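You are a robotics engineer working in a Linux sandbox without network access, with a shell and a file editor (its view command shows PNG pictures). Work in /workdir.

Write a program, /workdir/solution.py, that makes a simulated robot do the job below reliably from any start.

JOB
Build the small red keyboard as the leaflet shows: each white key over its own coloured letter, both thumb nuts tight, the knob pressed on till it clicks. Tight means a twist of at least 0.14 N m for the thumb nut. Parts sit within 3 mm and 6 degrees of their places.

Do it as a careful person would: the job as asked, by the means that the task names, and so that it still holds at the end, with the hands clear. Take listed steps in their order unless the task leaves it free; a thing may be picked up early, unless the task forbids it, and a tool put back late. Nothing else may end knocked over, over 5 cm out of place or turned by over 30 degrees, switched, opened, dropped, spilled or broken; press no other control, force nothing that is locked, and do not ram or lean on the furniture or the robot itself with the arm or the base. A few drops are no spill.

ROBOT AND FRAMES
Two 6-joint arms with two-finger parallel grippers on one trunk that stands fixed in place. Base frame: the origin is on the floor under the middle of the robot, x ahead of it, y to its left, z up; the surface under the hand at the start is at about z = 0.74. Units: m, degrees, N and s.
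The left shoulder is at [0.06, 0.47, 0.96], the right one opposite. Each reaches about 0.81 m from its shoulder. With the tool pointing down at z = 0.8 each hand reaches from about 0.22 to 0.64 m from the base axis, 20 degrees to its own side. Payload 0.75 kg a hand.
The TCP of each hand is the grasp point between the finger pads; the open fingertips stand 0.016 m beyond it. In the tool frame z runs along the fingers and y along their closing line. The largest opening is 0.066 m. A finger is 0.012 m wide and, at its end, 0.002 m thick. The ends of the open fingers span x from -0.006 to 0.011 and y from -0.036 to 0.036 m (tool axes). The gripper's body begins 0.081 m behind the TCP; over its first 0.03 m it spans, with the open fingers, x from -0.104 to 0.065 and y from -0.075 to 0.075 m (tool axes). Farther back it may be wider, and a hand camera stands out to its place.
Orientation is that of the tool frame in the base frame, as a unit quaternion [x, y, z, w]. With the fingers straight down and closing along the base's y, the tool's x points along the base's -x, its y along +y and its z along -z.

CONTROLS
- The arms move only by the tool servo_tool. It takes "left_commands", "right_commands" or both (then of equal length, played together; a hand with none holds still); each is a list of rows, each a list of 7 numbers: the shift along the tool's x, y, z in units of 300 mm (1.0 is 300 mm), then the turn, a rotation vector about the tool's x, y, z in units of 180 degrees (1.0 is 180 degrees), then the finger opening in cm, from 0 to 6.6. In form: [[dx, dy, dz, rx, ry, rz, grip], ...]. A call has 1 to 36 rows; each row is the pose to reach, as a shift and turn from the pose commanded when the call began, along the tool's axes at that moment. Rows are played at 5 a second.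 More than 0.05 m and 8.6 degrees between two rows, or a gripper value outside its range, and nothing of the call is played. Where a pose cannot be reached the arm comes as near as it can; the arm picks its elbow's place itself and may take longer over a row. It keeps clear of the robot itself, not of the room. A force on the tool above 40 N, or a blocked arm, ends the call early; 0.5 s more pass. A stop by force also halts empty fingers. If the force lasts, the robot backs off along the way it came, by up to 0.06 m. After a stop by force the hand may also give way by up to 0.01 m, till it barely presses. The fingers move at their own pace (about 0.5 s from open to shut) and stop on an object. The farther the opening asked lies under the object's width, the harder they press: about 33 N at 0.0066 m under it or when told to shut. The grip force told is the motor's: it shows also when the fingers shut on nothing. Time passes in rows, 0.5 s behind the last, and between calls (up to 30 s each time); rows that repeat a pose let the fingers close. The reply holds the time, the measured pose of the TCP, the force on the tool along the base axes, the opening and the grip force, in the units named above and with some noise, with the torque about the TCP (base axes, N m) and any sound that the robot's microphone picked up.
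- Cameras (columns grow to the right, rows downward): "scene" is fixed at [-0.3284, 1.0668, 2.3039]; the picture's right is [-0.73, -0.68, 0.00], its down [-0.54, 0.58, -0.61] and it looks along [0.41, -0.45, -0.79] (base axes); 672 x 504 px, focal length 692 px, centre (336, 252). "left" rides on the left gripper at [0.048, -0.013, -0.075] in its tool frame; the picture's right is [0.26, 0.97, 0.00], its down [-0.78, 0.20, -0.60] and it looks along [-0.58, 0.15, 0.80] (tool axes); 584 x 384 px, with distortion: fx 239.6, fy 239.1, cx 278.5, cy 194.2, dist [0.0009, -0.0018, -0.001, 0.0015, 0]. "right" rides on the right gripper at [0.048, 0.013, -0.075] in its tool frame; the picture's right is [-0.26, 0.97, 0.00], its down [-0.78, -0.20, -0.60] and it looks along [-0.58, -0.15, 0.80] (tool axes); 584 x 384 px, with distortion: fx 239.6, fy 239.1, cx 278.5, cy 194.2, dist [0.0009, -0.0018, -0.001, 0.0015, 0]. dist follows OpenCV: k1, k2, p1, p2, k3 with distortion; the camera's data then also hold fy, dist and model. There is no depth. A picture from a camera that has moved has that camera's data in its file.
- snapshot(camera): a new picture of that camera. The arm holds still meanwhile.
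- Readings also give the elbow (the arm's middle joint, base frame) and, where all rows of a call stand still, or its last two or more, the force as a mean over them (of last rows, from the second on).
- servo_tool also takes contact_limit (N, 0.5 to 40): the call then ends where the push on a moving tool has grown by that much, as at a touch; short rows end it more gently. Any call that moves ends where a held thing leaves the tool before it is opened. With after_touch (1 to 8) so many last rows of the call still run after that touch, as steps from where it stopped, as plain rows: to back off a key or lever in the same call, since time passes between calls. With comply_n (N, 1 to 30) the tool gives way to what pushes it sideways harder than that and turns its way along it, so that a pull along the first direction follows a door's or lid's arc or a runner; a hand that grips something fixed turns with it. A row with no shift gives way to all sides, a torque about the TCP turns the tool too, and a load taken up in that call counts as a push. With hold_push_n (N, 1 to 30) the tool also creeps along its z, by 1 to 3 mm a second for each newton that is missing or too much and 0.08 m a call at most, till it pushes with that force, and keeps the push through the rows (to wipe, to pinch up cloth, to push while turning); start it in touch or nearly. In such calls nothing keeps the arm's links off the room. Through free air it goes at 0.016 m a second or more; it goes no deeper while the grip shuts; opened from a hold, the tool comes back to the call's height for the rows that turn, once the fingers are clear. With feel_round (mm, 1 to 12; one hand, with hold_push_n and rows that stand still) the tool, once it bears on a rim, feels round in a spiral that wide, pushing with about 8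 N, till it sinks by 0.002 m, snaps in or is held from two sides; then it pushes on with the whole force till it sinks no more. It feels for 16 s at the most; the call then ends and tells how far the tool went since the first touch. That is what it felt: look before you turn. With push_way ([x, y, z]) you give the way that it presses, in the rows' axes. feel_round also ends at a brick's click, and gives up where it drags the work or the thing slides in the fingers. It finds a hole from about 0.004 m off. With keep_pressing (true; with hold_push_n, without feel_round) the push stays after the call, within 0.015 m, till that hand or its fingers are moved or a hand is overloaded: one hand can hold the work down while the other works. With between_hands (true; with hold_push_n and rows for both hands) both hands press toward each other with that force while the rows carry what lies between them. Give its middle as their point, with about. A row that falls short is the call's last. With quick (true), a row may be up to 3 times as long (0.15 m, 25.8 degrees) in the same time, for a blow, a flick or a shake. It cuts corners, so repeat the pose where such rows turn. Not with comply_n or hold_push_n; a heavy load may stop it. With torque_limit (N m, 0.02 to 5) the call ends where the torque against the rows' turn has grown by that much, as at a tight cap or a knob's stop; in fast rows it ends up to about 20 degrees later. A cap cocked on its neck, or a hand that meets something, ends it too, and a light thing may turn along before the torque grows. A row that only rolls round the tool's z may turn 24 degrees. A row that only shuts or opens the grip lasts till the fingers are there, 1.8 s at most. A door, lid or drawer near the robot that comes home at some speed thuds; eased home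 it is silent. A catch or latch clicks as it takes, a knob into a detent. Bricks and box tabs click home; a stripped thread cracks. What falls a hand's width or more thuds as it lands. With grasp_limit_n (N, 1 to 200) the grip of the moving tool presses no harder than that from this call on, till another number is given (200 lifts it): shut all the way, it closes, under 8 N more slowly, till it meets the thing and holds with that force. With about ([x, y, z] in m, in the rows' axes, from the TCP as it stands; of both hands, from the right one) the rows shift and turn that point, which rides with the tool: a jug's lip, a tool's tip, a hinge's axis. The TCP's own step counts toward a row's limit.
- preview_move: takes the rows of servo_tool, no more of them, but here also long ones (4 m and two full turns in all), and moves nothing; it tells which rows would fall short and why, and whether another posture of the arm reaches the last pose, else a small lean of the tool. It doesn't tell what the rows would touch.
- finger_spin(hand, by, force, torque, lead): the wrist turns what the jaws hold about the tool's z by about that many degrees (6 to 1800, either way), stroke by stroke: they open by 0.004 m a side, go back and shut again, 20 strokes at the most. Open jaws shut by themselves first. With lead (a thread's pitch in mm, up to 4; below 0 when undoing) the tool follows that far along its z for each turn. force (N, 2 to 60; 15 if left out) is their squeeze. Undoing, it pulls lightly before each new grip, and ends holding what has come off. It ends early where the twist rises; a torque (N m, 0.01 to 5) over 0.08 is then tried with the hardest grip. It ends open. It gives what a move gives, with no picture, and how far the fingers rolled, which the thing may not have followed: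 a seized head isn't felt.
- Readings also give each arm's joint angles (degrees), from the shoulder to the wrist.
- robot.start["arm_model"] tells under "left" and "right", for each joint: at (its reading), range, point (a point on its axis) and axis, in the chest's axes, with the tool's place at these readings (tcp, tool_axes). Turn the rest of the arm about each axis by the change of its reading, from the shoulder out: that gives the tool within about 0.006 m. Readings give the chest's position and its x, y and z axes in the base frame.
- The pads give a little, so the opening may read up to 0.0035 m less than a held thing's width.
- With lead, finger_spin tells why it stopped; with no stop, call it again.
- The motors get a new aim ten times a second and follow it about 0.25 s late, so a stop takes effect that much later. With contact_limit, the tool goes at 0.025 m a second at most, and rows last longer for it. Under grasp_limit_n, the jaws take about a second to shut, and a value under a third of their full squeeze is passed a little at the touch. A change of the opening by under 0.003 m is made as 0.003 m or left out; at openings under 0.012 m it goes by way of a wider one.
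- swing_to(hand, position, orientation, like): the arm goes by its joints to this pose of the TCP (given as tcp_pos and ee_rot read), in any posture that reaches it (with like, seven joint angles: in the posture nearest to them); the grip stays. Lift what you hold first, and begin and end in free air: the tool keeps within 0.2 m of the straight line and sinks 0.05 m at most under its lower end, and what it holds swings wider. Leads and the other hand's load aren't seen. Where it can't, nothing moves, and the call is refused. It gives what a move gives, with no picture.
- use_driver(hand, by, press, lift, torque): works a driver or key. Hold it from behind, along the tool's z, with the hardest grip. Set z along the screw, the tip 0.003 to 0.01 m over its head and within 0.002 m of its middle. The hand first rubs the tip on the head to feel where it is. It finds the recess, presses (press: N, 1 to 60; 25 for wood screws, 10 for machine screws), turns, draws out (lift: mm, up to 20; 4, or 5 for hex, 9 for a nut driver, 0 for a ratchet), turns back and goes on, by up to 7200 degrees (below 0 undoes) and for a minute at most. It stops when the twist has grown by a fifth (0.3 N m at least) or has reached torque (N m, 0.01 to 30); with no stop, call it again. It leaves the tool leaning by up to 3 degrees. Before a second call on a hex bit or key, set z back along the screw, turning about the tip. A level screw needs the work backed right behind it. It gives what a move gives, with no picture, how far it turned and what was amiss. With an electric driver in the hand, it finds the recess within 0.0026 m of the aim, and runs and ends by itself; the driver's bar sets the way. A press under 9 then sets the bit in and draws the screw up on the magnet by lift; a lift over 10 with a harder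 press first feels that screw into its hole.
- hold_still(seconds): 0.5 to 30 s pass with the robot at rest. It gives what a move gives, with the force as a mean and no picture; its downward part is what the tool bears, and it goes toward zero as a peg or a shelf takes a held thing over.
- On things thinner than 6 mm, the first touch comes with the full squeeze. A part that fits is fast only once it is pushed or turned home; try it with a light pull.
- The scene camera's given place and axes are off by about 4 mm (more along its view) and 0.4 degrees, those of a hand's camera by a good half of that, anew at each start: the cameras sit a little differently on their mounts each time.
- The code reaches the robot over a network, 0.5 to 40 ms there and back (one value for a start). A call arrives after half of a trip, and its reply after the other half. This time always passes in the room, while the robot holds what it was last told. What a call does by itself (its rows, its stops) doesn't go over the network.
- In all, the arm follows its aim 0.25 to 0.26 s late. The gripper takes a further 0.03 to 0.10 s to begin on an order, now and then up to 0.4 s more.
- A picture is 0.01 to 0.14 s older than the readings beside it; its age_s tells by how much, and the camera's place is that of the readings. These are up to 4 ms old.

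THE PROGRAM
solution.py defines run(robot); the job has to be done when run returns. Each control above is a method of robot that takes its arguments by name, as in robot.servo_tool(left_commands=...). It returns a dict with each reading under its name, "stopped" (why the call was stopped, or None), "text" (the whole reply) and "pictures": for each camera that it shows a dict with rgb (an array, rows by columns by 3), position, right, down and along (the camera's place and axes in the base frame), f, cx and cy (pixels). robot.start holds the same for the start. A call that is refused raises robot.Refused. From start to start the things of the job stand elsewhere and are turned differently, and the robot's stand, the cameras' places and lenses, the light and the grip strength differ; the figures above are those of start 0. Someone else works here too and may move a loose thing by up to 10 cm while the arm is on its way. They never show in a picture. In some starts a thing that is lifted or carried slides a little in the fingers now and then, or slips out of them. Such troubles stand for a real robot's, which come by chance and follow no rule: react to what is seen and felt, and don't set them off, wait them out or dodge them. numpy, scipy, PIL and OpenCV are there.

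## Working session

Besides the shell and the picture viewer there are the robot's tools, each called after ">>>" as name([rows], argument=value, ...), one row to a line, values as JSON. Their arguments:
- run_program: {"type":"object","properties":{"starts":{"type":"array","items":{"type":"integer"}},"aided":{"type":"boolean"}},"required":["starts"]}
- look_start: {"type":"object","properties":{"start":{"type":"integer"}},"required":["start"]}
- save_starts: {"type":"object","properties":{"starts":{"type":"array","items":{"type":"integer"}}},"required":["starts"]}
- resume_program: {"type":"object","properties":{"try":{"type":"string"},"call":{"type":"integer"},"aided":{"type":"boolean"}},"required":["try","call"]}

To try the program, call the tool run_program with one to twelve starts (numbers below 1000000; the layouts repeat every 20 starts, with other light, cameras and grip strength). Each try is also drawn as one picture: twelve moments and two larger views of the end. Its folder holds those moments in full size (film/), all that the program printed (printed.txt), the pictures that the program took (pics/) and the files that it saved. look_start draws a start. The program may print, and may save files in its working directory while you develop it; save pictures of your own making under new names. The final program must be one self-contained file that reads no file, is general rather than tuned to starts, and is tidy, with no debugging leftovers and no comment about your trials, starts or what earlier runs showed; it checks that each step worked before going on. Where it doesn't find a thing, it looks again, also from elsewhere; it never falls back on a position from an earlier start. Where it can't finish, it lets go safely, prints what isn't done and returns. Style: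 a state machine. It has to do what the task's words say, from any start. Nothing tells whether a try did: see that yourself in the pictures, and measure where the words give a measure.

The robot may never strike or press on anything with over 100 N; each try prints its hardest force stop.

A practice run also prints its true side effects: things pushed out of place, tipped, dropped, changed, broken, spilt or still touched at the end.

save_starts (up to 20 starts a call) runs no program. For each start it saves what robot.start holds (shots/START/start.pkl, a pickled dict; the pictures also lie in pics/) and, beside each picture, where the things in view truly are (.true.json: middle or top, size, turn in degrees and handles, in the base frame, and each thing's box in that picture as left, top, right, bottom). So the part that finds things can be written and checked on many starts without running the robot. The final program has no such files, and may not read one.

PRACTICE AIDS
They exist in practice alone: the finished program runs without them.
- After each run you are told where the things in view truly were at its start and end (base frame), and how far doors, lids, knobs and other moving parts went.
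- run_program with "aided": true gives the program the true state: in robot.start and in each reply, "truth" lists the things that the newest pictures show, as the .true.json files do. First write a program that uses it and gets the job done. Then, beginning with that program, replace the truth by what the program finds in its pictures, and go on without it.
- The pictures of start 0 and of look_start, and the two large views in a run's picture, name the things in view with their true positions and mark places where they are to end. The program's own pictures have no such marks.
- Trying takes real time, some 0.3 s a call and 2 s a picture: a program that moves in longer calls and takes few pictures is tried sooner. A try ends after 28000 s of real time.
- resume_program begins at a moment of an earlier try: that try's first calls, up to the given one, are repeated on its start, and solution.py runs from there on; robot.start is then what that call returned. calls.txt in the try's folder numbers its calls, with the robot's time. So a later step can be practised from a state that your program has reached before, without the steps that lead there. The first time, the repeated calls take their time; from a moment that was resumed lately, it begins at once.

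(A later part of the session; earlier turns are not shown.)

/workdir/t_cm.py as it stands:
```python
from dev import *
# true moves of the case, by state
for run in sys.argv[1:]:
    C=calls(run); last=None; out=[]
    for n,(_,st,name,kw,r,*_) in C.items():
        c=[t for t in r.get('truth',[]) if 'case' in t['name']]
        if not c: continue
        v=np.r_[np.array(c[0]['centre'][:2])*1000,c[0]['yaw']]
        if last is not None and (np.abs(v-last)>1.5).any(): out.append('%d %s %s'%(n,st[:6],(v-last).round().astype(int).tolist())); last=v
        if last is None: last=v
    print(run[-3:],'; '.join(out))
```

>>> run_program(starts=[165,178,168,166,169,171,172,175,176,179,163,174], aided=true)

```text
start 165: the program ran to its end; ended at 2405 s after 1224 calls; force stops 0; side effects: none; picture: runs/032_start165/film.png
truly, at the start (base frame, m): small keyboard case middle [0.456, 0.133, 0.77], turned -92.0 degrees; piano key middle [0.455, 0.464, 0.756], turned -87.0 degrees; piano key middle [0.459, -0.138, 0.756], turned -95.0 degrees; piano key middle [0.465, 0.301, 0.756], turned -87.0 degrees; piano key middle [0.369, -0.291, 0.756], turned -104.0 degrees; piano key middle [0.45, 0.546, 0.756], turned -87.0 degrees; piano key middle [0.467, -0.04, 0.756], turned -95.0 degrees; piano key middle [0.46, 0.383, 0.756], turned -87.0 degrees; wide piano key middle [0.455, -0.187, 0.756], turned -95.0 degrees; piano key middle [0.453, 0.505, 0.762], turned -87.0 degrees; piano key middle [0.458, 0.423, 0.762], turned -87.0 degrees; piano key middle [0.463, 0.342, 0.762], turned -87.0 degrees; piano key middle [0.502, -0.083, 0.762], turned -97.0 degrees; piano key middle [0.485, -0.239, 0.762], turned -75.0 degrees; key rail middle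 [0.347, 0.417, 0.753], turned -87.0 degrees; thumb nut middle [0.341, -0.07, 0.752], turned -79.0 degrees
truly, at the end (base frame, m): small keyboard case middle [0.426, 0.139, 0.77], turned -90.0 degrees; piano key middle [0.407, 0.221, 0.766], turned -90.0 degrees; piano key middle [0.407, 0.198, 0.766], turned -90.0 degrees; piano key middle [0.407, 0.174, 0.766], turned -90.0 degrees; piano key middle [0.406, 0.151, 0.766], turned -91.0 degrees; piano key middle [0.406, 0.127, 0.766], turned -90.0 degrees; piano key middle [0.406, 0.104, 0.766], turned -90.0 degrees; piano key middle [0.406, 0.08, 0.766], turned -90.0 degrees; wide piano key middle [0.406, 0.057, 0.766], turned -90.0 degrees; piano key middle [0.432, 0.212, 0.772], turned -90.0 degrees; piano key middle [0.432, 0.183, 0.772], turned -90.0 degrees; piano key middle [0.431, 0.142, 0.772], turned -90.0 degrees; piano key middle [0.431, 0.115, 0.772], turned -90.0 degrees; piano key middle [0.431, 0.089, 0.772], turned -90.0 degrees; key rail middle [0.463, 0.138, 0.783], turned 90.0 degrees; thumb nut middle [0.464, 0.247, 0.797], turned 23.0 degrees
sim 2405 calls 1224 real 4502 cpu 230 left 0 troubles 5

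start 178: the program ran to its end; ended at 2252 s after 1160 calls; force stops 0; side effects: none; picture: runs/032_start178/film.png
truly, at the start (base frame, m): small keyboard case middle [0.462, 0.185, 0.77], turned -94.0 degrees; piano key middle [0.473, 0.545, 0.756], turned -91.0 degrees; piano key middle [0.476, -0.098, 0.756], turned -97.0 degrees; piano key middle [0.47, 0.381, 0.756], turned -91.0 degrees; piano key middle [0.394, -0.254, 0.756], turned -79.0 degrees; piano key middle [0.474, 0.627, 0.756], turned -91.0 degrees; piano key middle [0.523, -0.005, 0.756], turned -106.0 degrees; piano key middle [0.472, 0.463, 0.756], turned -91.0 degrees; wide piano key middle [0.471, -0.147, 0.756], turned -97.0 degrees; piano key middle [0.474, 0.586, 0.762], turned -91.0 degrees; piano key middle [0.472, 0.504, 0.762], turned -91.0 degrees; piano key middle [0.471, 0.422, 0.762], turned -91.0 degrees; piano key middle [0.359, -0.059, 0.762], turned -11.0 degrees; piano key middle [0.465, -0.196, 0.762], turned -97.0 degrees; key rail middle [0.36, 0.547, 0.753], turned -87.0 degrees; thumb nut middle [0.37, -0.135, 0.752], turned -111.0 degrees
truly, at the end (base frame, m): small keyboard case middle [0.461, 0.185, 0.77], turned -94.0 degrees; piano key middle [0.448, 0.268, 0.766], turned -94.0 degrees; piano key middle [0.446, 0.245, 0.766], turned -94.0 degrees; piano key middle [0.444, 0.221, 0.766], turned -94.0 degrees; piano key middle [0.442, 0.198, 0.766], turned -94.0 degrees; piano key middle [0.441, 0.174, 0.766], turned -94.0 degrees; piano key middle [0.439, 0.151, 0.766], turned -94.0 degrees; piano key middle [0.437, 0.127, 0.766], turned -94.0 degrees; wide piano key middle [0.436, 0.104, 0.766], turned -94.0 degrees; piano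 key middle [0.472, 0.257, 0.772], turned -94.0 degrees; piano key middle [0.47, 0.228, 0.772], turned -94.0 degrees; piano key middle [0.467, 0.187, 0.772], turned -94.0 degrees; piano key middle [0.465, 0.161, 0.772], turned -94.0 degrees; piano key middle [0.463, 0.135, 0.772], turned -94.0 degrees; key rail middle [0.499, 0.182, 0.783], turned 86.0 degrees; thumb nut middle [0.506, 0.29, 0.797], turned -49.0 degrees
sim 2252 calls 1160 real 4333 cpu 219 left 0 troubles 7

start 168: the program ran to its end; ended at 2212 s after 1115 calls; force stops 0; side effects: none; picture: runs/032_start168/film.png
truly, at the start (base frame, m): small keyboard case middle [0.37, 0.186, 0.77], turned -94.0 degrees; piano key middle [0.425, 0.536, 0.756], turned -84.0 degrees; piano key middle [0.444, -0.082, 0.756], turned -89.0 degrees; piano key middle [0.442, 0.373, 0.756], turned -84.0 degrees; piano key middle [0.473, -0.269, 0.751], turned -71.0 degrees; piano key middle [0.417, 0.618, 0.756], turned -84.0 degrees; piano key middle [0.38, 0.013, 0.756], turned -94.0 degrees; piano key middle [0.434, 0.455, 0.756], turned -84.0 degrees; wide piano key middle [0.311, -0.179, 0.755], turned 10.0 degrees; piano key middle [0.421, 0.577, 0.762], turned -84.0 degrees; piano key middle [0.429, 0.496, 0.762], turned -84.0 degrees; piano key middle [0.438, 0.414, 0.762], turned -84.0 degrees; piano key middle [0.444, -0.033, 0.762], turned -89.0 degrees; piano key middle [0.446, -0.181, 0.762], turned -89.0 degrees; key rail middle [0.302, 0.532, 0.753], turned 98.0 degrees; thumb nut middle [0.323, -0.037, 0.752], turned -178.0 degrees
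truly, at the end (base frame, m): small keyboard case middle [0.369, 0.187, 0.77], turned -94.0 degrees; piano key middle [0.355, 0.27, 0.766], turned -94.0 degrees; piano key middle [0.353, 0.247, 0.766], turned -94.0 degrees; piano key middle [0.351, 0.224, 0.766], turned -93.0 degrees; piano key middle [0.35, 0.2, 0.766], turned -94.0 degrees; piano key middle [0.348, 0.177, 0.766], turned -94.0 degrees; piano key middle [0.347, 0.153, 0.766], turned -94.0 degrees; piano key middle [0.346, 0.13, 0.766], turned -94.0 degrees; wide piano key middle [0.344, 0.107, 0.766], turned -94.0 degrees; piano key middle [0.379, 0.26, 0.772], turned -94.0 degrees; piano key middle [0.377, 0.231, 0.772], turned -93.0 degrees; piano key middle [0.374, 0.19, 0.772], turned -94.0 degrees; piano key middle [0.373, 0.163, 0.772], turned -94.0 degrees; piano key middle [0.371, 0.137, 0.772], turned -94.0 degrees; key rail middle [0.405, 0.185, 0.783], turned -94.0 degrees; thumb nut middle [0.413, 0.293, 0.797], turned -33.0 degrees
sim 2212 calls 1115 real 4479 cpu 262 left 0 troubles 8

start 166: the program ran to its end; ended at 1707 s after 902 calls; force stops 0; side effects: none; picture: runs/032_start166/film.png
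truly, at the start (base frame, m): small keyboard case middle [0.393, 0.271, 0.77], turned -92.0 degrees; piano key middle [0.406, 0.613, 0.756], turned -89.0 degrees; piano key middle [0.423, 0.005, 0.756], turned -92.0 degrees; piano key middle [0.41, 0.449, 0.756], turned -89.0 degrees; piano key middle [0.316, -0.163, 0.756], turned 153.0 degrees; piano key middle [0.4, 0.727, 0.754], turned 98.0 degrees; piano key middle [0.427, 0.103, 0.756], turned -92.0 degrees; piano key middle [0.408, 0.531, 0.756], turned -89.0 degrees; wide piano key middle [0.421, -0.045, 0.756], turned -92.0 degrees; piano key middle [0.405, 0.654, 0.762], turned -89.0 degrees; piano key middle [0.407, 0.572, 0.762], turned -89.0 degrees; piano key middle [0.409, 0.49, 0.762], turned -89.0 degrees; piano key middle [0.494, 0.055, 0.762], turned 66.0 degrees; piano key middle [0.419, -0.094, 0.762], turned -92.0 degrees; key rail middle [0.296, 0.57, 0.753], turned -89.0 degrees; thumb nut middle [0.319, 0.053, 0.752], turned -43.0 degrees
truly, at the end (base frame, m): small keyboard case middle [0.393, 0.271, 0.77], turned -92.0 degrees; piano key middle [0.376, 0.354, 0.766], turned -92.0 degrees; piano key middle [0.375, 0.33, 0.766], turned -92.0 degrees; piano key middle [0.374, 0.307, 0.766], turned -92.0 degrees; piano key middle [0.373, 0.283, 0.766], turned -92.0 degrees; piano key middle [0.373, 0.26, 0.766], turned -92.0 degrees; piano key middle [0.371, 0.237, 0.766], turned -92.0 degrees; piano key middle [0.371, 0.213, 0.766], turned -92.0 degrees; wide piano key middle [0.37, 0.189, 0.766], turned -92.0 degrees; piano key middle [0.401, 0.344, 0.772], turned -92.0 degrees; piano key middle [0.4, 0.315, 0.772], turned -92.0 degrees; piano key middle [0.398, 0.274, 0.772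], turned -92.0 degrees; piano key middle [0.494, 0.055, 0.762], turned 66.0 degrees; piano key middle [0.397, 0.248, 0.772], turned -92.0 degrees; key rail middle [0.296, 0.57, 0.753], turned -89.0 degrees; thumb nut middle [0.319, 0.053, 0.752], turned -43.0 degrees
sim 1708 calls 902 real 3152 cpu 590 left 5 troubles 4

start 169: the program ran to its end; ended at 1918 s after 969 calls; force stops 0; side effects: none; picture: runs/032_start169/film.png
truly, at the start (base frame, m): small keyboard case middle [0.47, 0.335, 0.77], turned -88.0 degrees; piano key middle [0.485, 0.68, 0.756], turned -89.0 degrees; piano key middle [0.471, 0.056, 0.756], turned -92.0 degrees; piano key middle [0.487, 0.516, 0.756], turned -89.0 degrees; piano key middle [0.42, -0.113, 0.756], turned -71.0 degrees; piano key middle [0.484, 0.762, 0.756], turned -89.0 degrees; piano key middle [0.475, 0.154, 0.756], turned -92.0 degrees; piano key middle [0.486, 0.598, 0.756], turned -89.0 degrees; wide piano key middle [0.513, 0.007, 0.756], turned 91.0 degrees; piano key middle [0.484, 0.721, 0.762], turned -89.0 degrees; piano key middle [0.485, 0.639, 0.762], turned -89.0 degrees; piano key middle [0.486, 0.557, 0.762], turned -89.0 degrees; piano key middle [0.473, 0.105, 0.762], turned -92.0 degrees; piano key middle [0.467, -0.043, 0.762], turned -92.0 degrees; key rail middle [0.375, 0.695, 0.753], turned -91.0 degrees; thumb nut middle [0.401, 0.114, 0.752], turned -36.0 degrees
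truly, at the end (base frame, m): small keyboard case middle [0.468, 0.335, 0.77], turned -88.0 degrees; piano key middle [0.444, 0.417, 0.766], turned -88.0 degrees; piano key middle [0.445, 0.393, 0.766], turned -88.0 degrees; piano key middle [0.447, 0.37, 0.766], turned -88.0 degrees; piano key middle [0.448, 0.346, 0.766], turned -88.0 degrees; piano key middle [0.448, 0.323, 0.766], turned -88.0 degrees; piano key middle [0.449, 0.299, 0.766], turned -88.0 degrees; piano key middle [0.45, 0.276, 0.766], turned -88.0 degrees; wide piano key middle [0.451, 0.252, 0.766], turned -88.0 degrees; piano key middle [0.47, 0.408, 0.772], turned -88.0 degrees; piano key middle [0.471, 0.38, 0.772], turned -88.0 degrees; piano key middle [0.473, 0.338, 0.772], turned -88.0 degrees; piano key middle [0.474, 0.312, 0.772], turned -88.0 degrees; piano key middle [0.475, 0.286, 0.772], turned -88.0 degrees; key rail middle [0.504, 0.336, 0.783], turned 92.0 degrees; thumb nut middle [0.508, 0.228, 0.797], turned 90.0 degrees
sim 1918 calls 969 real 4134 cpu 227 left 0 troubles 3

start 171: the program ran to its end; ended at 1756 s after 900 calls; force stops 0; side effects: none; picture: runs/032_start171/film.png
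truly, at the start (base frame, m): small keyboard case middle [0.419, 0.27, 0.77], turned -91.0 degrees; piano key middle [0.412, 0.606, 0.756], turned -95.0 degrees; piano key middle [0.428, 0.01, 0.756], turned -90.0 degrees; piano key middle [0.399, 0.443, 0.756], turned -95.0 degrees; piano key middle [0.354, -0.17, 0.755], turned 118.0 degrees; piano key middle [0.419, 0.688, 0.756], turned -95.0 degrees; piano key middle [0.428, 0.108, 0.756], turned -90.0 degrees; piano key middle [0.405, 0.525, 0.756], turned -95.0 degrees; wide piano key middle [0.428, -0.04, 0.756], turned -90.0 degrees; piano key middle [0.415, 0.647, 0.762], turned -95.0 degrees; piano key middle [0.441, 0.568, 0.762], turned -93.0 degrees; piano key middle [0.402, 0.484, 0.762], turned -95.0 degrees; piano key middle [0.491, 0.068, 0.762], turned -96.0 degrees; piano key middle [0.466, -0.101, 0.762], turned -91.0 degrees; key rail middle [0.298, 0.574, 0.753], turned -95.0 degrees; thumb nut middle [0.407, 0.06, 0.752], turned -9.0 degrees
truly, at the end (base frame, m): small keyboard case middle [0.418, 0.27, 0.77], turned -92.0 degrees; piano key middle [0.401, 0.353, 0.766], turned -92.0 degrees; piano key middle [0.4, 0.329, 0.766], turned -91.0 degrees; piano key middle [0.399, 0.306, 0.766], turned -92.0 degrees; piano key middle [0.399, 0.283, 0.766], turned -91.0 degrees; piano key middle [0.398, 0.259, 0.766], turned -92.0 degrees; piano key middle [0.398, 0.236, 0.766], turned -91.0 degrees; piano key middle [0.397, 0.212, 0.766], turned -91.0 degrees; wide piano key middle [0.397, 0.189, 0.766], turned -91.0 degrees; piano key middle [0.425, 0.343, 0.772], turned -91.0 degrees; piano key middle [0.424, 0.314, 0.772], turned -91.0 degrees; piano key middle [0.423, 0.273, 0.772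], turned -91.0 degrees; piano key middle [0.423, 0.247, 0.772], turned -91.0 degrees; piano key middle [0.422, 0.22, 0.772], turned -92.0 degrees; key rail middle [0.455, 0.27, 0.783], turned 88.0 degrees; thumb nut middle [0.458, 0.377, 0.797], turned 108.0 degrees
sim 1756 calls 900 real 3823 cpu 195 left 0 troubles 2

start 172: the program ran to its end; ended at 2036 s after 1016 calls; force stops 0; side effects: none; picture: runs/032_start172/film.png
truly, at the start (base frame, m): small keyboard case middle [0.41, 0.291, 0.77], turned -91.0 degrees; piano key middle [0.428, 0.616, 0.756], turned -90.0 degrees; piano key middle [0.429, 0.01, 0.756], turned -89.0 degrees; piano key middle [0.428, 0.452, 0.756], turned -90.0 degrees; piano key middle [0.491, -0.16, 0.756], turned -112.0 degrees; piano key middle [0.421, 0.736, 0.755], turned 43.0 degrees; piano key middle [0.459, 0.111, 0.756], turned 105.0 degrees; piano key middle [0.428, 0.534, 0.756], turned -90.0 degrees; wide piano key middle [0.429, -0.039, 0.756], turned -89.0 degrees; piano key middle [0.428, 0.657, 0.762], turned -90.0 degrees; piano key middle [0.479, 0.568, 0.762], turned 96.0 degrees; piano key middle [0.428, 0.493, 0.762], turned -90.0 degrees; piano key middle [0.493, 0.052, 0.762], turned 104.0 degrees; piano key middle [0.482, -0.091, 0.762], turned -101.0 degrees; key rail middle [0.318, 0.727, 0.753], turned 91.0 degrees; thumb nut middle [0.294, -0.026, 0.75], turned 92.0 degrees
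truly, at the end (base frame, m): small keyboard case middle [0.408, 0.291, 0.77], turned -91.0 degrees; piano key middle [0.39, 0.374, 0.766], turned -91.0 degrees; piano key middle [0.389, 0.35, 0.766], turned -91.0 degrees; piano key middle [0.389, 0.327, 0.766], turned -91.0 degrees; piano key middle [0.388, 0.303, 0.766], turned -91.0 degrees; piano key middle [0.388, 0.28, 0.766], turned -91.0 degrees; piano key middle [0.388, 0.256, 0.766], turned -91.0 degrees; piano key middle [0.388, 0.233, 0.766], turned -91.0 degrees; wide piano key middle [0.387, 0.21, 0.766], turned -91.0 degrees; piano key middle [0.415, 0.364, 0.772], turned -91.0 degrees; piano key middle [0.414, 0.335, 0.772], turned -91.0 degrees; piano key middle [0.413, 0.294, 0.772], turned -91.0 degrees; piano key middle [0.413, 0.268, 0.772], turned -90.0 degrees; piano key middle [0.412, 0.242, 0.772], turned -91.0 degrees; key rail middle [0.445, 0.29, 0.783], turned -91.0 degrees; thumb nut middle [0.446, 0.399, 0.797], turned -174.0 degrees
sim 2036 calls 1016 real 4009 cpu 203 left 0 troubles 5

start 175: the program ran to its end; ended at 2686 s after 1327 calls; force stops 0; side effects: none; picture: runs/032_start175/film.png
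truly, at the start (base frame, m): small keyboard case middle [0.45, 0.228, 0.77], turned -89.0 degrees; piano key middle [0.475, 0.561, 0.756], turned -87.0 degrees; piano key middle [0.361, -0.212, 0.756], turned -10.0 degrees; piano key middle [0.482, 0.397, 0.756], turned -87.0 degrees; piano key middle [0.476, -0.192, 0.756], turned -91.0 degrees; piano key middle [0.471, 0.643, 0.756], turned -87.0 degrees; piano key middle [0.481, 0.054, 0.756], turned -91.0 degrees; piano key middle [0.479, 0.479, 0.756], turned -87.0 degrees; wide piano key middle [0.356, 0.001, 0.756], turned 178.0 degrees; piano key middle [0.452, 0.6, 0.762], turned 93.0 degrees; piano key middle [0.477, 0.52, 0.762], turned -87.0 degrees; piano key middle [0.481, 0.438, 0.762], turned -87.0 degrees; piano key middle [0.48, 0.005, 0.762], turned -91.0 degrees; piano key middle [0.477, -0.143, 0.762], turned -91.0 degrees; key rail middle [0.349, 0.591, 0.753], turned 99.0 degrees; thumb nut middle [0.42, -0.044, 0.752], turned -88.0 degrees
truly, at the end (base frame, m): small keyboard case middle [0.449, 0.227, 0.77], turned -89.0 degrees; piano key middle [0.428, 0.309, 0.766], turned -89.0 degrees; piano key middle [0.428, 0.286, 0.766], turned -89.0 degrees; piano key middle [0.429, 0.262, 0.766], turned -89.0 degrees; piano key middle [0.429, 0.239, 0.766], turned -89.0 degrees; piano key middle [0.43, 0.215, 0.766], turned -89.0 degrees; piano key middle [0.43, 0.192, 0.766], turned -89.0 degrees; piano key middle [0.431, 0.168, 0.766], turned -89.0 degrees; wide piano key middle [0.431, 0.145, 0.766], turned -89.0 degrees; piano key middle [0.453, 0.301, 0.772], turned -89.0 degrees; piano key middle [0.454, 0.272, 0.772], turned -89.0 degrees; piano key middle [0.454, 0.23, 0.772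], turned -89.0 degrees; piano key middle [0.455, 0.204, 0.772], turned -89.0 degrees; piano key middle [0.455, 0.178, 0.772], turned -89.0 degrees; key rail middle [0.486, 0.228, 0.783], turned -89.0 degrees; thumb nut middle [0.484, 0.336, 0.797], turned -13.0 degrees
sim 2686 calls 1327 real 4973 cpu 327 left 0 troubles 3

start 176: the program ran to its end; ended at 2542 s after 1278 calls; force stops 0; side effects: none; picture: runs/032_start176/film.png
truly, at the start (base frame, m): small keyboard case middle [0.43, 0.284, 0.77], turned -87.0 degrees; piano key middle [0.476, 0.623, 0.756], turned -92.0 degrees; piano key middle [0.469, 0.013, 0.756], turned -89.0 degrees; piano key middle [0.469, 0.459, 0.756], turned -92.0 degrees; piano key middle [0.455, -0.16, 0.756], turned 64.0 degrees; piano key middle [0.469, 0.736, 0.755], turned 69.0 degrees; piano key middle [0.467, 0.112, 0.756], turned -89.0 degrees; piano key middle [0.472, 0.541, 0.756], turned -92.0 degrees; wide piano key middle [0.47, -0.036, 0.756], turned -89.0 degrees; piano key middle [0.477, 0.664, 0.762], turned -92.0 degrees; piano key middle [0.474, 0.582, 0.762], turned -92.0 degrees; piano key middle [0.471, 0.5, 0.762], turned -92.0 degrees; piano key middle [0.527, 0.06, 0.762], turned -101.0 degrees; piano key middle [0.472, -0.085, 0.762], turned -89.0 degrees; key rail middle [0.352, 0.643, 0.753], turned -90.0 degrees; thumb nut middle [0.369, 0.12, 0.752], turned -71.0 degrees
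truly, at the end (base frame, m): small keyboard case middle [0.43, 0.283, 0.77], turned -87.0 degrees; piano key middle [0.406, 0.364, 0.766], turned -87.0 degrees; piano key middle [0.408, 0.341, 0.766], turned -87.0 degrees; piano key middle [0.409, 0.318, 0.766], turned -87.0 degrees; piano key middle [0.41, 0.294, 0.766], turned -87.0 degrees; piano key middle [0.411, 0.27, 0.766], turned -87.0 degrees; piano key middle [0.413, 0.247, 0.766], turned -87.0 degrees; piano key middle [0.414, 0.224, 0.766], turned -87.0 degrees; wide piano key middle [0.415, 0.2, 0.766], turned -87.0 degrees; piano key middle [0.431, 0.357, 0.772], turned -87.0 degrees; piano key middle [0.433, 0.328, 0.772], turned -87.0 degrees; piano key middle [0.436, 0.286, 0.772], turned -87.0 degrees; piano key middle [0.437, 0.26, 0.772], turned -87.0 degrees; piano key middle [0.438, 0.234, 0.772], turned -87.0 degrees; key rail middle [0.467, 0.285, 0.783], turned 93.0 degrees; thumb nut middle [0.461, 0.393, 0.797], turned 40.0 degrees
sim 2542 calls 1278 real 4823 cpu 260 left 0 troubles 5

start 179: the program ran to its end; ended at 1964 s after 1002 calls; force stops 0; side effects: none; picture: runs/032_start179/film.png
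truly, at the start (base frame, m): small keyboard case middle [0.411, 0.279, 0.77], turned -92.0 degrees; piano key middle [0.42, 0.615, 0.756], turned -90.0 degrees; piano key middle [0.416, 0.003, 0.756], turned -96.0 degrees; piano key middle [0.42, 0.451, 0.756], turned -90.0 degrees; piano key middle [0.337, -0.162, 0.756], turned -100.0 degrees; piano key middle [0.413, 0.737, 0.755], turned 38.0 degrees; piano key middle [0.426, 0.101, 0.756], turned -96.0 degrees; piano key middle [0.42, 0.533, 0.756], turned -90.0 degrees; wide piano key middle [0.448, -0.048, 0.756], turned 90.0 degrees; piano key middle [0.42, 0.656, 0.762], turned -90.0 degrees; piano key middle [0.42, 0.574, 0.762], turned -90.0 degrees; piano key middle [0.42, 0.492, 0.762], turned -90.0 degrees; piano key middle [0.421, 0.052, 0.762], turned -96.0 degrees; piano key middle [0.472, -0.158, 0.762], turned -116.0 degrees; key rail middle [0.309, 0.574, 0.753], turned -90.0 degrees; thumb nut middle [0.307, 0.022, 0.752], turned -150.0 degrees
truly, at the end (base frame, m): small keyboard case middle [0.41, 0.279, 0.77], turned -92.0 degrees; piano key middle [0.393, 0.362, 0.766], turned -92.0 degrees; piano key middle [0.392, 0.338, 0.766], turned -92.0 degrees; piano key middle [0.392, 0.315, 0.766], turned -92.0 degrees; piano key middle [0.391, 0.291, 0.766], turned -92.0 degrees; piano key middle [0.39, 0.268, 0.766], turned -92.0 degrees; piano key middle [0.389, 0.244, 0.766], turned -92.0 degrees; piano key middle [0.388, 0.221, 0.766], turned -92.0 degrees; wide piano key middle [0.387, 0.197, 0.766], turned -92.0 degrees; piano key middle [0.418, 0.352, 0.772], turned -92.0 degrees; piano key middle [0.417, 0.323, 0.772], turned -92.0 degrees; piano key middle [0.415, 0.281, 0.772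], turned -92.0 degrees; piano key middle [0.413, 0.229, 0.772], turned -92.0 degrees; piano key middle [0.414, 0.255, 0.772], turned -92.0 degrees; key rail middle [0.446, 0.277, 0.783], turned 88.0 degrees; thumb nut middle [0.451, 0.385, 0.797], turned -22.0 degrees
sim 1964 calls 1002 real 3978 cpu 199 left 0 troubles 8

start 163: the program ran to its end; ended at 1900 s after 970 calls; force stops 0; side effects: none; picture: runs/032_start163/film.png
truly, at the start (base frame, m): small keyboard case middle [0.376, 0.226, 0.77], turned -91.0 degrees; piano key middle [0.397, 0.589, 0.756], turned -84.0 degrees; piano key middle [0.449, -0.05, 0.756], turned -90.0 degrees; piano key middle [0.415, 0.426, 0.756], turned -84.0 degrees; piano key middle [0.448, -0.198, 0.756], turned -90.0 degrees; piano key middle [0.388, 0.67, 0.756], turned -84.0 degrees; piano key middle [0.45, 0.048, 0.756], turned -90.0 degrees; piano key middle [0.406, 0.507, 0.756], turned -84.0 degrees; wide piano key middle [0.449, -0.099, 0.756], turned -90.0 degrees; piano key middle [0.393, 0.63, 0.762], turned -84.0 degrees; piano key middle [0.413, 0.549, 0.762], turned 105.0 degrees; piano key middle [0.41, 0.467, 0.762], turned -84.0 degrees; piano key middle [0.449, -0.001, 0.762], turned -90.0 degrees; piano key middle [0.404, -0.16, 0.762], turned 92.0 degrees; key rail middle [0.291, 0.536, 0.753], turned -84.0 degrees; thumb nut middle [0.328, 0.0, 0.752], turned 178.0 degrees
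truly, at the end (base frame, m): small keyboard case middle [0.377, 0.226, 0.77], turned -91.0 degrees; piano key middle [0.359, 0.309, 0.766], turned -91.0 degrees; piano key middle [0.358, 0.285, 0.766], turned -91.0 degrees; piano key middle [0.358, 0.262, 0.766], turned -91.0 degrees; piano key middle [0.357, 0.238, 0.766], turned -91.0 degrees; piano key middle [0.356, 0.215, 0.766], turned -92.0 degrees; piano key middle [0.356, 0.191, 0.766], turned -91.0 degrees; piano key middle [0.355, 0.168, 0.766], turned -91.0 degrees; wide piano key middle [0.355, 0.144, 0.766], turned -91.0 degrees; piano key middle [0.383, 0.299, 0.772], turned -91.0 degrees; piano key middle [0.383, 0.27, 0.772], turned -92.0 degrees; piano key middle [0.382, 0.229, 0.772], turned -91.0 degrees; piano key middle [0.381, 0.203, 0.772], turned -91.0 degrees; piano key middle [0.38, 0.176, 0.772], turned -91.0 degrees; key rail middle [0.413, 0.225, 0.783], turned 88.0 degrees; thumb nut middle [0.416, 0.333, 0.797], turned -29.0 degrees
sim 1900 calls 970 real 3824 cpu 199 left 0 troubles 3

start 174: the program ran to its end; ended at 1976 s after 995 calls; force stops 0; side effects: none; picture: runs/032_start174/film.png
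truly, at the start (base frame, m): small keyboard case middle [0.413, 0.28, 0.77], turned -90.0 degrees; piano key middle [0.425, 0.653, 0.756], turned -89.0 degrees; piano key middle [0.397, -0.01, 0.756], turned 109.0 degrees; piano key middle [0.427, 0.489, 0.756], turned -89.0 degrees; piano key middle [0.438, -0.152, 0.756], turned -80.0 degrees; piano key middle [0.444, 0.728, 0.756], turned -92.0 degrees; piano key middle [0.287, 0.027, 0.756], turned 1.0 degrees; piano key middle [0.426, 0.571, 0.756], turned -89.0 degrees; wide piano key middle [0.42, -0.055, 0.756], turned -80.0 degrees; piano key middle [0.425, 0.694, 0.762], turned -89.0 degrees; piano key middle [0.426, 0.612, 0.762], turned -89.0 degrees; piano key middle [0.427, 0.53, 0.762], turned -89.0 degrees; piano key middle [0.402, 0.042, 0.762], turned -80.0 degrees; piano key middle [0.48, -0.096, 0.762], turned -61.0 degrees; key rail middle [0.315, 0.611, 0.753], turned -89.0 degrees; thumb nut middle [0.289, 0.135, 0.746], turned -74.0 degrees
truly, at the end (base frame, m): small keyboard case middle [0.411, 0.279, 0.77], turned -90.0 degrees; piano key middle [0.391, 0.361, 0.766], turned -89.0 degrees; piano key middle [0.391, 0.338, 0.766], turned -90.0 degrees; piano key middle [0.391, 0.314, 0.766], turned -90.0 degrees; piano key middle [0.392, 0.291, 0.766], turned -90.0 degrees; piano key middle [0.392, 0.267, 0.766], turned -89.0 degrees; piano key middle [0.392, 0.244, 0.766], turned -90.0 degrees; piano key middle [0.392, 0.221, 0.766], turned -90.0 degrees; wide piano key middle [0.392, 0.197, 0.766], turned -90.0 degrees; piano key middle [0.416, 0.353, 0.772], turned -89.0 degrees; piano key middle [0.417, 0.323, 0.772], turned -90.0 degrees; piano key middle [0.417, 0.282,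 0.772], turned -90.0 degrees; piano key middle [0.417, 0.256, 0.772], turned -90.0 degrees; piano key middle [0.417, 0.229, 0.772], turned -89.0 degrees; key rail middle [0.448, 0.279, 0.783], turned 90.0 degrees; thumb nut middle [0.447, 0.387, 0.797], turned 52.0 degrees
sim 1976 calls 995 real 3944 cpu 195 left 0 troubles 3
```

```bash
cd /workdir; export OMP_NUM_THREADS=1 OPENBLAS_NUM_THREADS=1; grep '!!!' runs/032_*/dev.txt | sed 's#runs/032_start##; s#/dev.txt:!!!##' | grep -v built; python t_cm.py $(cd runs; ls -d 032_*); sed -n '/SURVEY/,/DRAW/p' runs/032_start166/dev.txt | cut -c1-900; tail -60 runs/032_start166/dev.txt | cut -c1-220
```

```text
163 515 insert: the part has not found its way in
163 611 insert: the part has not found its way in
163 653 insert: the part has not found its way in
165 696 insert: the part has not found its way in
165 704 insert: the part has not found its way in
165 713 insert: the part has not found its way in
165 1167 press: the knob has not clicked
165 1192 press: the knob has not clicked
166 757 black key 5: not seen in its seat
166 829 black key 5: no way to grip it
166 901 black key 5: no way to grip it
166 901 black key 5: not found
166 902 Not done: black key 5, rail, left thumb nut, right thumb nut, knob
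168 171 align: the part has slipped from the fingers
168 631 insert: the part has not found its way in
168 639 insert: the part has not found its way in
168 647 insert: the part has not found its way in
168 657 insert: the part has not found its way in
168 689 insert: the part has not found its way in
168 752 insert: the part has not found its way in
168 800 insert: the part has not found its way in
169 365 pick: a pose is out of reach
169 446 insert: the part has not found its way in
169 512 insert: the part has not found its way in
171 512 insert: the part has not found its way in
171 610 insert: the part has not found its way in
172 431 insert: the part has not found its way in
172 439 insert: the part has not found its way in
172 449 insert: the part has not found its way in
172 523 insert: the part has not found its way in
172 592 insert: the part has not found its way in
174 256 insert: the part has not gone onto its pins
174 368 insert: the part has not found its way in
174 479 insert: the part has not found its way in
175 149 pick: the part has slipped from the fingers
175 204 align: the part has slipped from the fingers
175 901 insert: the part has not found its way in
176 576 set_down: the part has slipped from the fingers
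176 755 align: the part has slipped from the fingers
176 903 tighten: the nut is not tight yet
176 1085 tighten: the nut is not tight yet
176 1144 tighten: the nut is not tight yet
178 196 insert: the part has not gone onto its pins
178 679 insert: the part has not found its way in
178 724 insert: the part has not found its way in
178 1093 press: the knob has not clicked
178 1099 align: the part does not sit in the fingers as it should
178 1104 align: the part does not sit in the fingers as it should
178 1109 align: the part does not sit in the fingers as it should
179 450 insert: the part has not found its way in
179 457 insert: the part has not found its way in
179 470 insert: the part has not found its way in
179 509 insert: the part has not found its way in
179 520 insert: the part has not gone onto its pins
179 565 insert: the part has not gone onto its pins
179 630 insert: the part has not found its way in
179 648 black key 5: no way to grip it
163 
165 111 draw_n [-29, 6, 1]; 890 tighte [0, 2, 0]; 1048 run_do [-3, 0, 0]; 1073 tighte [1, -2, 0]
166 
168 
169 836 run_do [-2, 0, 1]
171 
172 882 run_do [-2, 1, 0]
174 763 tighte [-2, 1, 1]; 911 tighte [0, -2, -1]
175 
176 
178 968 run_do [-2, 1, -1]; 977 run_do [2, -1, 1]
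179 
48 SURVEY
    offsets [array([ 1.9,  0.3, -0.4, -3.6,  0. , -1.2]), array([ 0.4, -0.2,  0.5, -1.6,  0.3, -5. ])] 14
    stock 16 [('E', [412, 447, 755], 0), ('D', [421, 3, 755], 0), ("C'", [418, -46, 756], 0), ('B', [411, 529, 755], 0), ('F', [313, -164, 755], 0), ('G', [405, 725, 752], 10), ('A', [426, 102, 756], 0), ('C', [410, 611, 755], 0), ('knob', [288, -64, 756], 0), ('rail', [300, 569, 752], 0), ('nut', [322, 102, 752], 0), ('nut', [317, 52, 752], 0), ('black', [416, -95, 761], 0), ('black', [411, 488, 760], 1), ('black', [410, 652, 760], 0), ('black', [410, 570, 760], 0)]
    stock 16 []
102 DRAW_NEAR
    [612] seen_in_seat 0.71/81 [-0.1 -0.2  0.2  2.4 -0.1  0.1]
    off seat [0.3 1.5]
    off seat [0.3 1.5]
612 CHOOSE black key 5
612 SEARCH
    forgot []
    forgot []
    forgot []
    stock 17 [('black', [412, 147, 792], 163)]
675 CHOOSE black key 5
    plan black [412.4 147.4 792. ] tilt 163 left cost 7.9 tips [-0.  30.  14.5] pitch 180 open 25 rest [349.9  15.5 930.2] tilt 90
675 INSPECT
    [678] seen 0.20/80 [  13.1   -4.3    8.    51.1   -5.4 -172.3]
    [681] seen 0.20/165 [  13.6   -7.     6.6   50.2   -5.  -172.6]
681 SEARCH
    forgot []
    forgot []
    forgot []
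    stock 17 [('black', [393, 218, 773], 0)]
745 CHOOSE black key 5
745 CHECK
    [748] follow_case 0.76/1057 [ 0.1  0.1  0.6  0.1  0.  -0. ]
    [748] seen_in_seat 0.56/61 [ 0.  -0.  -7.8 -0.6  0.3  0. ]
    off seat [ 0.  -7.5]
    off seat [ 0.  -7.5]
    [752] follow_case 0.71/900 [ 0.3 -0.1  0.2 -0.  -0.1 -0.1]
    [752] seen_in_seat 0.59/48 [ 0.1  0.3 -8.1 -1.1  0.3  0.1]
    off seat [ 0.3 -7.5]
    off seat [ 0.3 -7.5]
    [757] follow_case 0.75/679 [-0.4 -0.1  0.6  0.  -0.   0. ]
    [757] seen_in_seat 0.49/65 [ 0.1 -0.6  8.2  0.2  0.2  0.1]
!!! 757 black key 5: not seen in its seat
757 SEARCH
    forgot []
    stock 16 []
767 CHOOSE black key 5
767 SEARCH
    forgot []
    forgot []
    forgot []
    stock 17 [('black', [408, 407, 743], 89)]
829 CHOOSE black key 5
    no plan black [408.1 407.1 742.5]
!!! 829 black key 5: no way to grip it
829 SEARCH
    forgot ['black']
    stock 16 []
839 CHOOSE black key 5
839 SEARCH
    forgot []
    forgot []
    forgot []
    stock 17 [('black', [430, 134, 740], 3)]
901 CHOOSE black key 5
    no plan black [429.9 133.7 739.8]
!!! 901 black key 5: no way to grip it
901 SEARCH
!!! 901 black key 5: not found
901 FINISH
!!! 902 Not done: black key 5, rail, left thumb nut, right thumb nut, knob
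```

```bash
cd /workdir; cat src/45_search.py src/47_detect.py
```

```text
# ---------------------------------------------------------------------------
# Searching: pictures are laid flat and compared with drawings of a body.
# ---------------------------------------------------------------------------

def tone_cue(*weights):
    return lambda rgb: tone(rgb) @ weights


# For each paint: the number that sets it off from what lies round it, and by how much at the least.
CUES = {'ivory': (tone_cue(1, 0, -0.8), 0.3), 'ebony': (tone_cue(-1, -1, -0.8), 0.4), 'brass': (tone_cue(0, -1, 1), 0.3),
        'walnut': (tone_cue(0, 1, -0.45), 0.045), 'lacquer': (tone_cue(0, 1, 0), 0.2), 'board': (tone_cue(0, 1, 1), 0.2)}


def level_grid(centre, half, pitch):
    """Points on a level square round centre; rows follow x and columns y."""
    steps = np.arange(-int(half / pitch), int(half / pitch) + 1) * pitch
    return centre + np.stack(np.meshgrid(steps, steps, 0.0, indexing='ij'), -1)[:, :, 0]


def flattened(pictures, grid):
    """The colours that pictures show on a grid of points, steep and near views first, and where any shows."""
    colours, total = np.zeros(grid.shape, np.float32), np.zeros(grid.shape[:2], np.float32)
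    for picture in pictures:
        pixels, sight = picture.project(grid), grid - picture.eye
        distance = np.linalg.norm(sight, axis=-1)
        clear = picture.colours(pixels / 4, picture.clear()) > 0.9
        weight = (clear & picture.inside(pixels, 1) & (sight[..., 2] < -0.5 * distance)) * (200 / distance) ** 4
        colours += weight[..., None] * picture.colours(pixels)
        total += weight
    return colours / (total[..., None] + 1e-9), total > 0


def likeness_map(view, seen, drawing, weight):
    """For each shift of a drawing over a view: how well the two agree, from 0 to 1."""
    def slide(image, kernel):
        return cv2.matchTemplate(np.float32(image), np.float32(kernel), cv2.TM_CCORR)

    weight, view = weight / weight.sum(), view * seen
    drawing = drawing - (weight * drawing).sum()
    share = np.maximum(slide(seen, weight), 1e-3)
    view_mean, drawing_mean = slide(view, weight) / share, slide(seen, weight * drawing) / share
    joint = slide(view, weight * drawing) - share * view_mean * drawing_mean
    view_spread = slide(view * view, weight) - share * view_mean ** 2
    drawing_spread = (weight * drawing ** 2).sum()
    return joint / np.sqrt((np.maximum(view_spread, 0) + 0.1 * drawing_spread) * drawing_spread + 1e-9)


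def grown(mask, steps):
    return cv2.dilate(np.uint8(mask), cv2.getStructuringElement(cv2.MORPH_ELLIPSE, (2 * round(steps) + 1,) * 2)) > 0


def plan_view(grid, scene):
    """The paints and heights of a scene, seen from far above a grid; the paint is 0 where there is nothing."""
    eye = grid.mean((0, 1)) + 1e5 * Z
    rays = unit(grid - eye).reshape(-1, 3)
    distance, paint = cast(eye, rays, scene)[:2]
    return paint.reshape(grid.shape[:2]), (eye[2] + distance * rays[:, 2]).reshape(grid.shape[:2])


def matches(pictures, body, poses, span, pitch, known=()):
    """Slide a body, in each of some poses with a common middle, up to span mm over the level.

    Known things that are in its way or have its paint are ignored. Gives (likeness, pose) for each local best, the best first.
    """
    corners, middle, cue = apply(poses[0], body.corners), apply(poses[0], body.centre), CUES[body.paint][0]
    centre = np.r_[middle[:2], corners[:, 2].max() - body.relief]
    half = pitch * np.ceil((np.linalg.norm(corners - middle, axis=1).max() + 8) / pitch)
    grid = level_grid(centre, half + span, pitch)
    colours, seen = flattened(pictures, grid)
    paint, height = plan_view(grid, known)
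    ignored = (height > corners[:, 2].min() + 5) | (paint == PAINT_INDEX[body.paint])
    view, seen = cue(colours), seen & ~grown(ignored, 3 / pitch)
    shades = cue(PAINT_COLOURS)
    shades[0] = shades[0] if body.paint == 'board' else shades[:2].mean()
    maps = []
    for T in poses:
        paint = plan_view(level_grid(centre, half, pitch), [(body, T)])[0]
        maps.append(likeness_map(view, seen, shades[paint], grown(paint > 0, 7 / pitch)))
    best, which = np.max(maps, axis=0), np.argmax(maps, axis=0)
    peaks = np.argwhere((best == ndimage.maximum_filter(best, 2 * int(10 / pitch) + 1)) & (best > 0.2))
    found = [(best[i, j], shift(*pitch * ((i, j) - np.array(best.shape) // 2)) @ poses[which[i, j]]) for i, j in peaks]
    return sorted(found, key=lambda match: -match[0])


def turned_about_middle(body, T, angles):
    return [turned_about(apply(T, body.centre), turn(Z, angle)) @ T for angle in angles]


def level_guesses(pictures, thing, span, angle):
    """Where the case or a board seems to be, up to span mm and some degrees from its pose."""
    poses = turned_about_middle(thing.body, thing.pose, np.arange(-angle, angle + 1, 4))
    return [thing.pose] + [T for _, T in matches(pictures, thing.body, poses, span, 4)[:2]]


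def aim_guesses(picture, T):
    """Where a pose would seem to be if the camera were aimed somewhat otherwise than it reads."""
    return [picture.camera @ turn(X, up) @ turn(Y, across) @ inverse(picture.camera) @ T
            for up, across in product(np.arange(-7.5, 8, 2.5), repeat=2)]


def find_case(picture, guesses, scene=()):
    """The case's fit from the best of some guesses, or None."""
    fits = [fit([picture], BODIES['case'], T, stiffness(15, 3), scene, reach=12) for T in guesses]
    best = max(fits, key=lambda found: found.score * min(found.extent, 100))
    best = fit([picture], BODIES['case'], best.pose, stiffness(8, 2), scene)
    return best if best.score > 0.62 and best.extent > 60 else None


# ---------------------------------------------------------------------------
# Finding the loose parts.
# ---------------------------------------------------------------------------

ATTITUDES = [turn(Y, roll) for roll in (0, 90, -90, 180)]
LYING, LEANING, TUMBLED = stiffness([6, 6, 2], [0.7, 0.7, 5]), stiffness(6, 6), stiffness(5, 15)
BELIEVABLE, CONVINCING, UNSEEN_MARK = 0.4, 0.72, 0.85


def best_views(pictures, body, T, count):
    """The pictures that show most of a body, and that from nearest."""
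    def worth(picture):
        points = apply(T, body.points[::4])
        pixels = picture.project(points)
        showing = picture.inside(pixels) & (picture.colours(pixels[None] / 4, picture.clear())[0] > 0.5)
        return (showing / np.linalg.norm(points - picture.eye, axis=1) ** 2).sum()

    return sorted(pictures, key=worth, reverse=True)[:count]


def standing_out(pictures, body, T, scene):
    """From 0 to 1: how cleanly a body's paint parts from the ground along its outline."""
    (cue, least), own = CUES[body.paint], PAINT_INDEX[body.paint]
    shares, counts = [0.0], [1.0]
    for picture in pictures:
        corners = picture.project(apply(T, body.corners))
        step = max(1.0, picture.focal[0] / np.linalg.norm(apply(T, body.centre) - picture.eye))
        low, high = (np.clip(end, 0, picture.size - 1) for end in (corners.min(0) - 6 * step, corners.max(0) + 6 * step))
        if (high - low).min() < 8 * step:
            continue
        pixels = np.stack(np.meshgrid(*(np.arange(a, b, step) for a, b in zip(low, high))), -1)
        _, paint, normal, owner = picture.drawn(pixels, [(body, T)] + list(scene))
        inside = ~grown((owner != 0) | (paint != own), 1) & ((normal[..., 2] > 0.5) | (body.paint != 'ivory'))
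        rim = grown(owner == 0, 5) & ~grown((owner == 0) | (paint == own) | (paint == PAINT_INDEX['finger']), 1)
        if min(inside.sum(), rim.sum()) > 20:
            values = cue(picture.colours(pixels))
            inner, outer = np.median(values[inside]), np.median(values[rim])
            level = inner - 0.5 * np.clip(inner - outer, least, 2 * least)
            shares.append(max(0.0, (values[inside] > level).mean() + (values[rim] < level).mean() - 1))
            counts.append(inside.sum())
    return np.average(shares, weights=counts * np.add(shares, 0.1))


def top_tones(pictures, kind, T, points, scene):
    """For each picture: the tones at rows of points on a part's top, and which of them are in view."""
    points = apply(T, points)
    for picture in pictures:
        pixels, sight = picture.project(points), points - picture.eye
        reach = cast(picture.eye, unit(sight).reshape(-1, 3), [(BODIES[kind], T), *scene, *picture.hidden])[0]
        free = reach.reshape(pixels.shape[:2]) > np.linalg.norm(sight, axis=2) - 2
        yield tone(picture.colours(pixels)), free & picture.inside(pixels) & (unit(sight) @ T[:3, 2] < -0.25)


def hue_agreement(pictures, kind, T, scene):
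    """From 0 to 1: how well a white key's disc has its note's hue."""
    rings = [circle(0, -53.5, 20.1, 6.2, 12), circle(0, -32, 20.1, 6.2, 12)]
    contrasts = [np.median(tones[0, free[0], 1:], axis=0) - np.median(tones[1, free[1], 1:], axis=0)
                 for tones, free in top_tones(pictures, kind, T, rings, scene) if free.sum(1).min() > 4]
    if not contrasts:
        return UNSEEN_MARK
    seen, expected = np.mean(contrasts, axis=0), (tone(np.array(PAINTS[kind])) - tone(np.array(PAINTS['ivory'])))[1:]
    return np.exp(-(degrees_between(seen, expected) / 70) ** 2) * min(1, np.linalg.norm(seen) / 0.08)


def hole_agreement(pictures, kind, T, scene):
    """Up to 1: how plainly a black key shows the pin hole that tells its ends apart."""
    contrasts = []
    for tones, free in top_tones(pictures, kind, T, level_grid(np.array([0, 31.5, 20.1]), 7, 0.5), scene):
        if free[10:19, 10:19].all():
            patch = cv2.blur(tones, (4, 4))
            steps = [np.linalg.norm(patch - np.roll(patch, cells, axis), axis=2) for cells, axis in product((7, -7), (0, 1))]
            contrasts.append(np.min(steps, axis=0)[12:17, 9:20].max())
    return min(1, 0.55 + 1.8 * max(contrasts)) if contrasts else UNSEEN_MARK


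def mark_agreement(pictures, kind, T, scene):
    test = hue_agreement if kind in NOTES else hole_agreement if kind == 'black' else None
    return test(pictures, kind, T, scene) if test else 1.0


def fit_part(pictures, kind, guess, scene, prior, reach=16):
    """Fit a part in the best pictures; its score allows for its colours too."""
    body = BODIES[kind]
    pictures = best_views(pictures, body, guess, 3)
    found = fit(pictures, body, guess, prior, scene, reach)
    found.score *= (standing_out(pictures, body, found.pose, scene) * mark_agreement(pictures, kind, found.pose, scene)
                    * min(1, found.extent / 12))
    return found


def resting(kind, xy, height, turned):
    """The pose in which a part, so turned, has its middle over a point and its lowest corner at a height."""
    body = BODIES[kind]
    T = turned @ shift(*-body.centre)
    return shift(*xy, height - apply(T, body.corners)[:, 2].min()) @ T


def outlines(pictures, kind, attitude, centre, span, known, count):
    """The places on the level round a point that look most like a part, lying in some attitude, from above."""
    upright_round = kind in ROUND and abs(attitude[2, 2]) > 0.9
    angles = range(0, 360, 360 if upright_round else 20 if kind in ROUND else 5)
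    poses = [resting(kind, centre[:2], centre[2], turn(Z, angle) @ attitude) for angle in angles]
    found = []
    for likeness, T in matches(pictures, BODIES[kind], poses, span, 2, scene_of(known)):
        rough = Thing(kind, T)
        if len(found) < count and likeness > 0.3 and not any(map(rough.overlaps, found)):
            found.append(rough)
    return found


def upright(T):
    return T[2, 2] > 0.995


def lookalikes(thing, score):
    """Other poses that a part which fits so well may have: a black key's ends and a round part's sides are alike."""
    if thing.kind == 'black':
        return [(T, LYING) for T in turned_about_middle(thing.body, thing.pose, [180])]
    if thing.kind not in ROUND or (score > CONVINCING and upright(thing.pose)):
        return []
    tilts = [turn(Z, yaw) @ turn(Y, tilt) for tilt in (30, 60, 90, 120) for yaw in range(0, 360, 45)] + [turn(Y, 180)]
    return [(shift(*thing.middle) @ R @ shift(*-thing.body.centre), prior)
            for R, prior in [(np.eye(4), LYING)] + list(product(tilts, [TUMBLED]))]


def laid_flat(thing):
    """A part's pose, turned flat onto a face if it is nearly so."""
    axes = np.vstack([thing.pose[:3, :3].T, -thing.pose[:3, :3].T])
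    up = axes[axes[:, 2].argmax()]
    return turned_about(thing.middle, turned_onto(up, Z)) @ thing.pose if up[2] > 0.98 else thing.pose


def best_reading(pictures, thing, scene, doubting):
    """A part's best fit near its pose; simpler readings are preferred."""
    def worth(found):
        return found.score + 0.08 * (thing.kind in ROUND and upright(found.pose))

    def fitted(T, prior):
        first = fit_part(pictures, thing.kind, T, scene, prior)
        leaning = fit_part(pictures, thing.kind, first.pose, scene, LEANING) if prior is LYING and first.score > 0.2 else first
        return leaning if worth(leaning) > worth(first) + 0.04 else first

    best = fitted(laid_flat(thing), LYING)
    return max([best] + [fitted(*other) for other in (lookalikes(thing, best.score) if doubting else [])], key=worth)


def detect(areas, wanted, known, ground, doubted, toppled):
    """Search areas (pictures, centre, span) for some kinds of parts beside the known things."""
    found = []
    for paint in ('ivory', 'walnut', 'brass', 'ebony'):
        kinds, options = [kind for kind in wanted if BODIES[kind].paint == paint], []
        scene = scene_of(known + found)
        for kind, (pictures, centre, span) in product(dict.fromkeys(kinds), areas):
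            for attitude in ATTITUDES if toppled and kind not in ROUND else ATTITUDES[:1]:
                for rough in outlines(pictures, kind, attitude, centre, span, known + found, 4 + 2 * kinds.count(kind)):
                    under = plan_view(apply(rough.pose, rough.body.core)[None], scene)[1]
                    height = max(ground(rough.middle), np.sort(under[0])[int(0.7 * under.size)])
                    rough.pose = resting(kind, rough.middle[:2], height, pose(rough.pose))
                    if abs(height - centre[2]) < 19 and mark_agreement(pictures, kind, rough.pose, scene) > 0.4:
                        reading = best_reading(pictures, rough, scene, toppled or kind == 'black')
                        options.append((reading.score, Thing(kind, reading.pose)))
        for score, thing in sorted(options, key=lambda option: 0.1 * sum(map(option[1].overlaps, doubted)) - option[0]):
            if score > BELIEVABLE and thing.kind in kinds and not any(map(thing.overlaps, known + found)):
                kinds.remove(thing.kind)
                found.append(thing)
    return found
```

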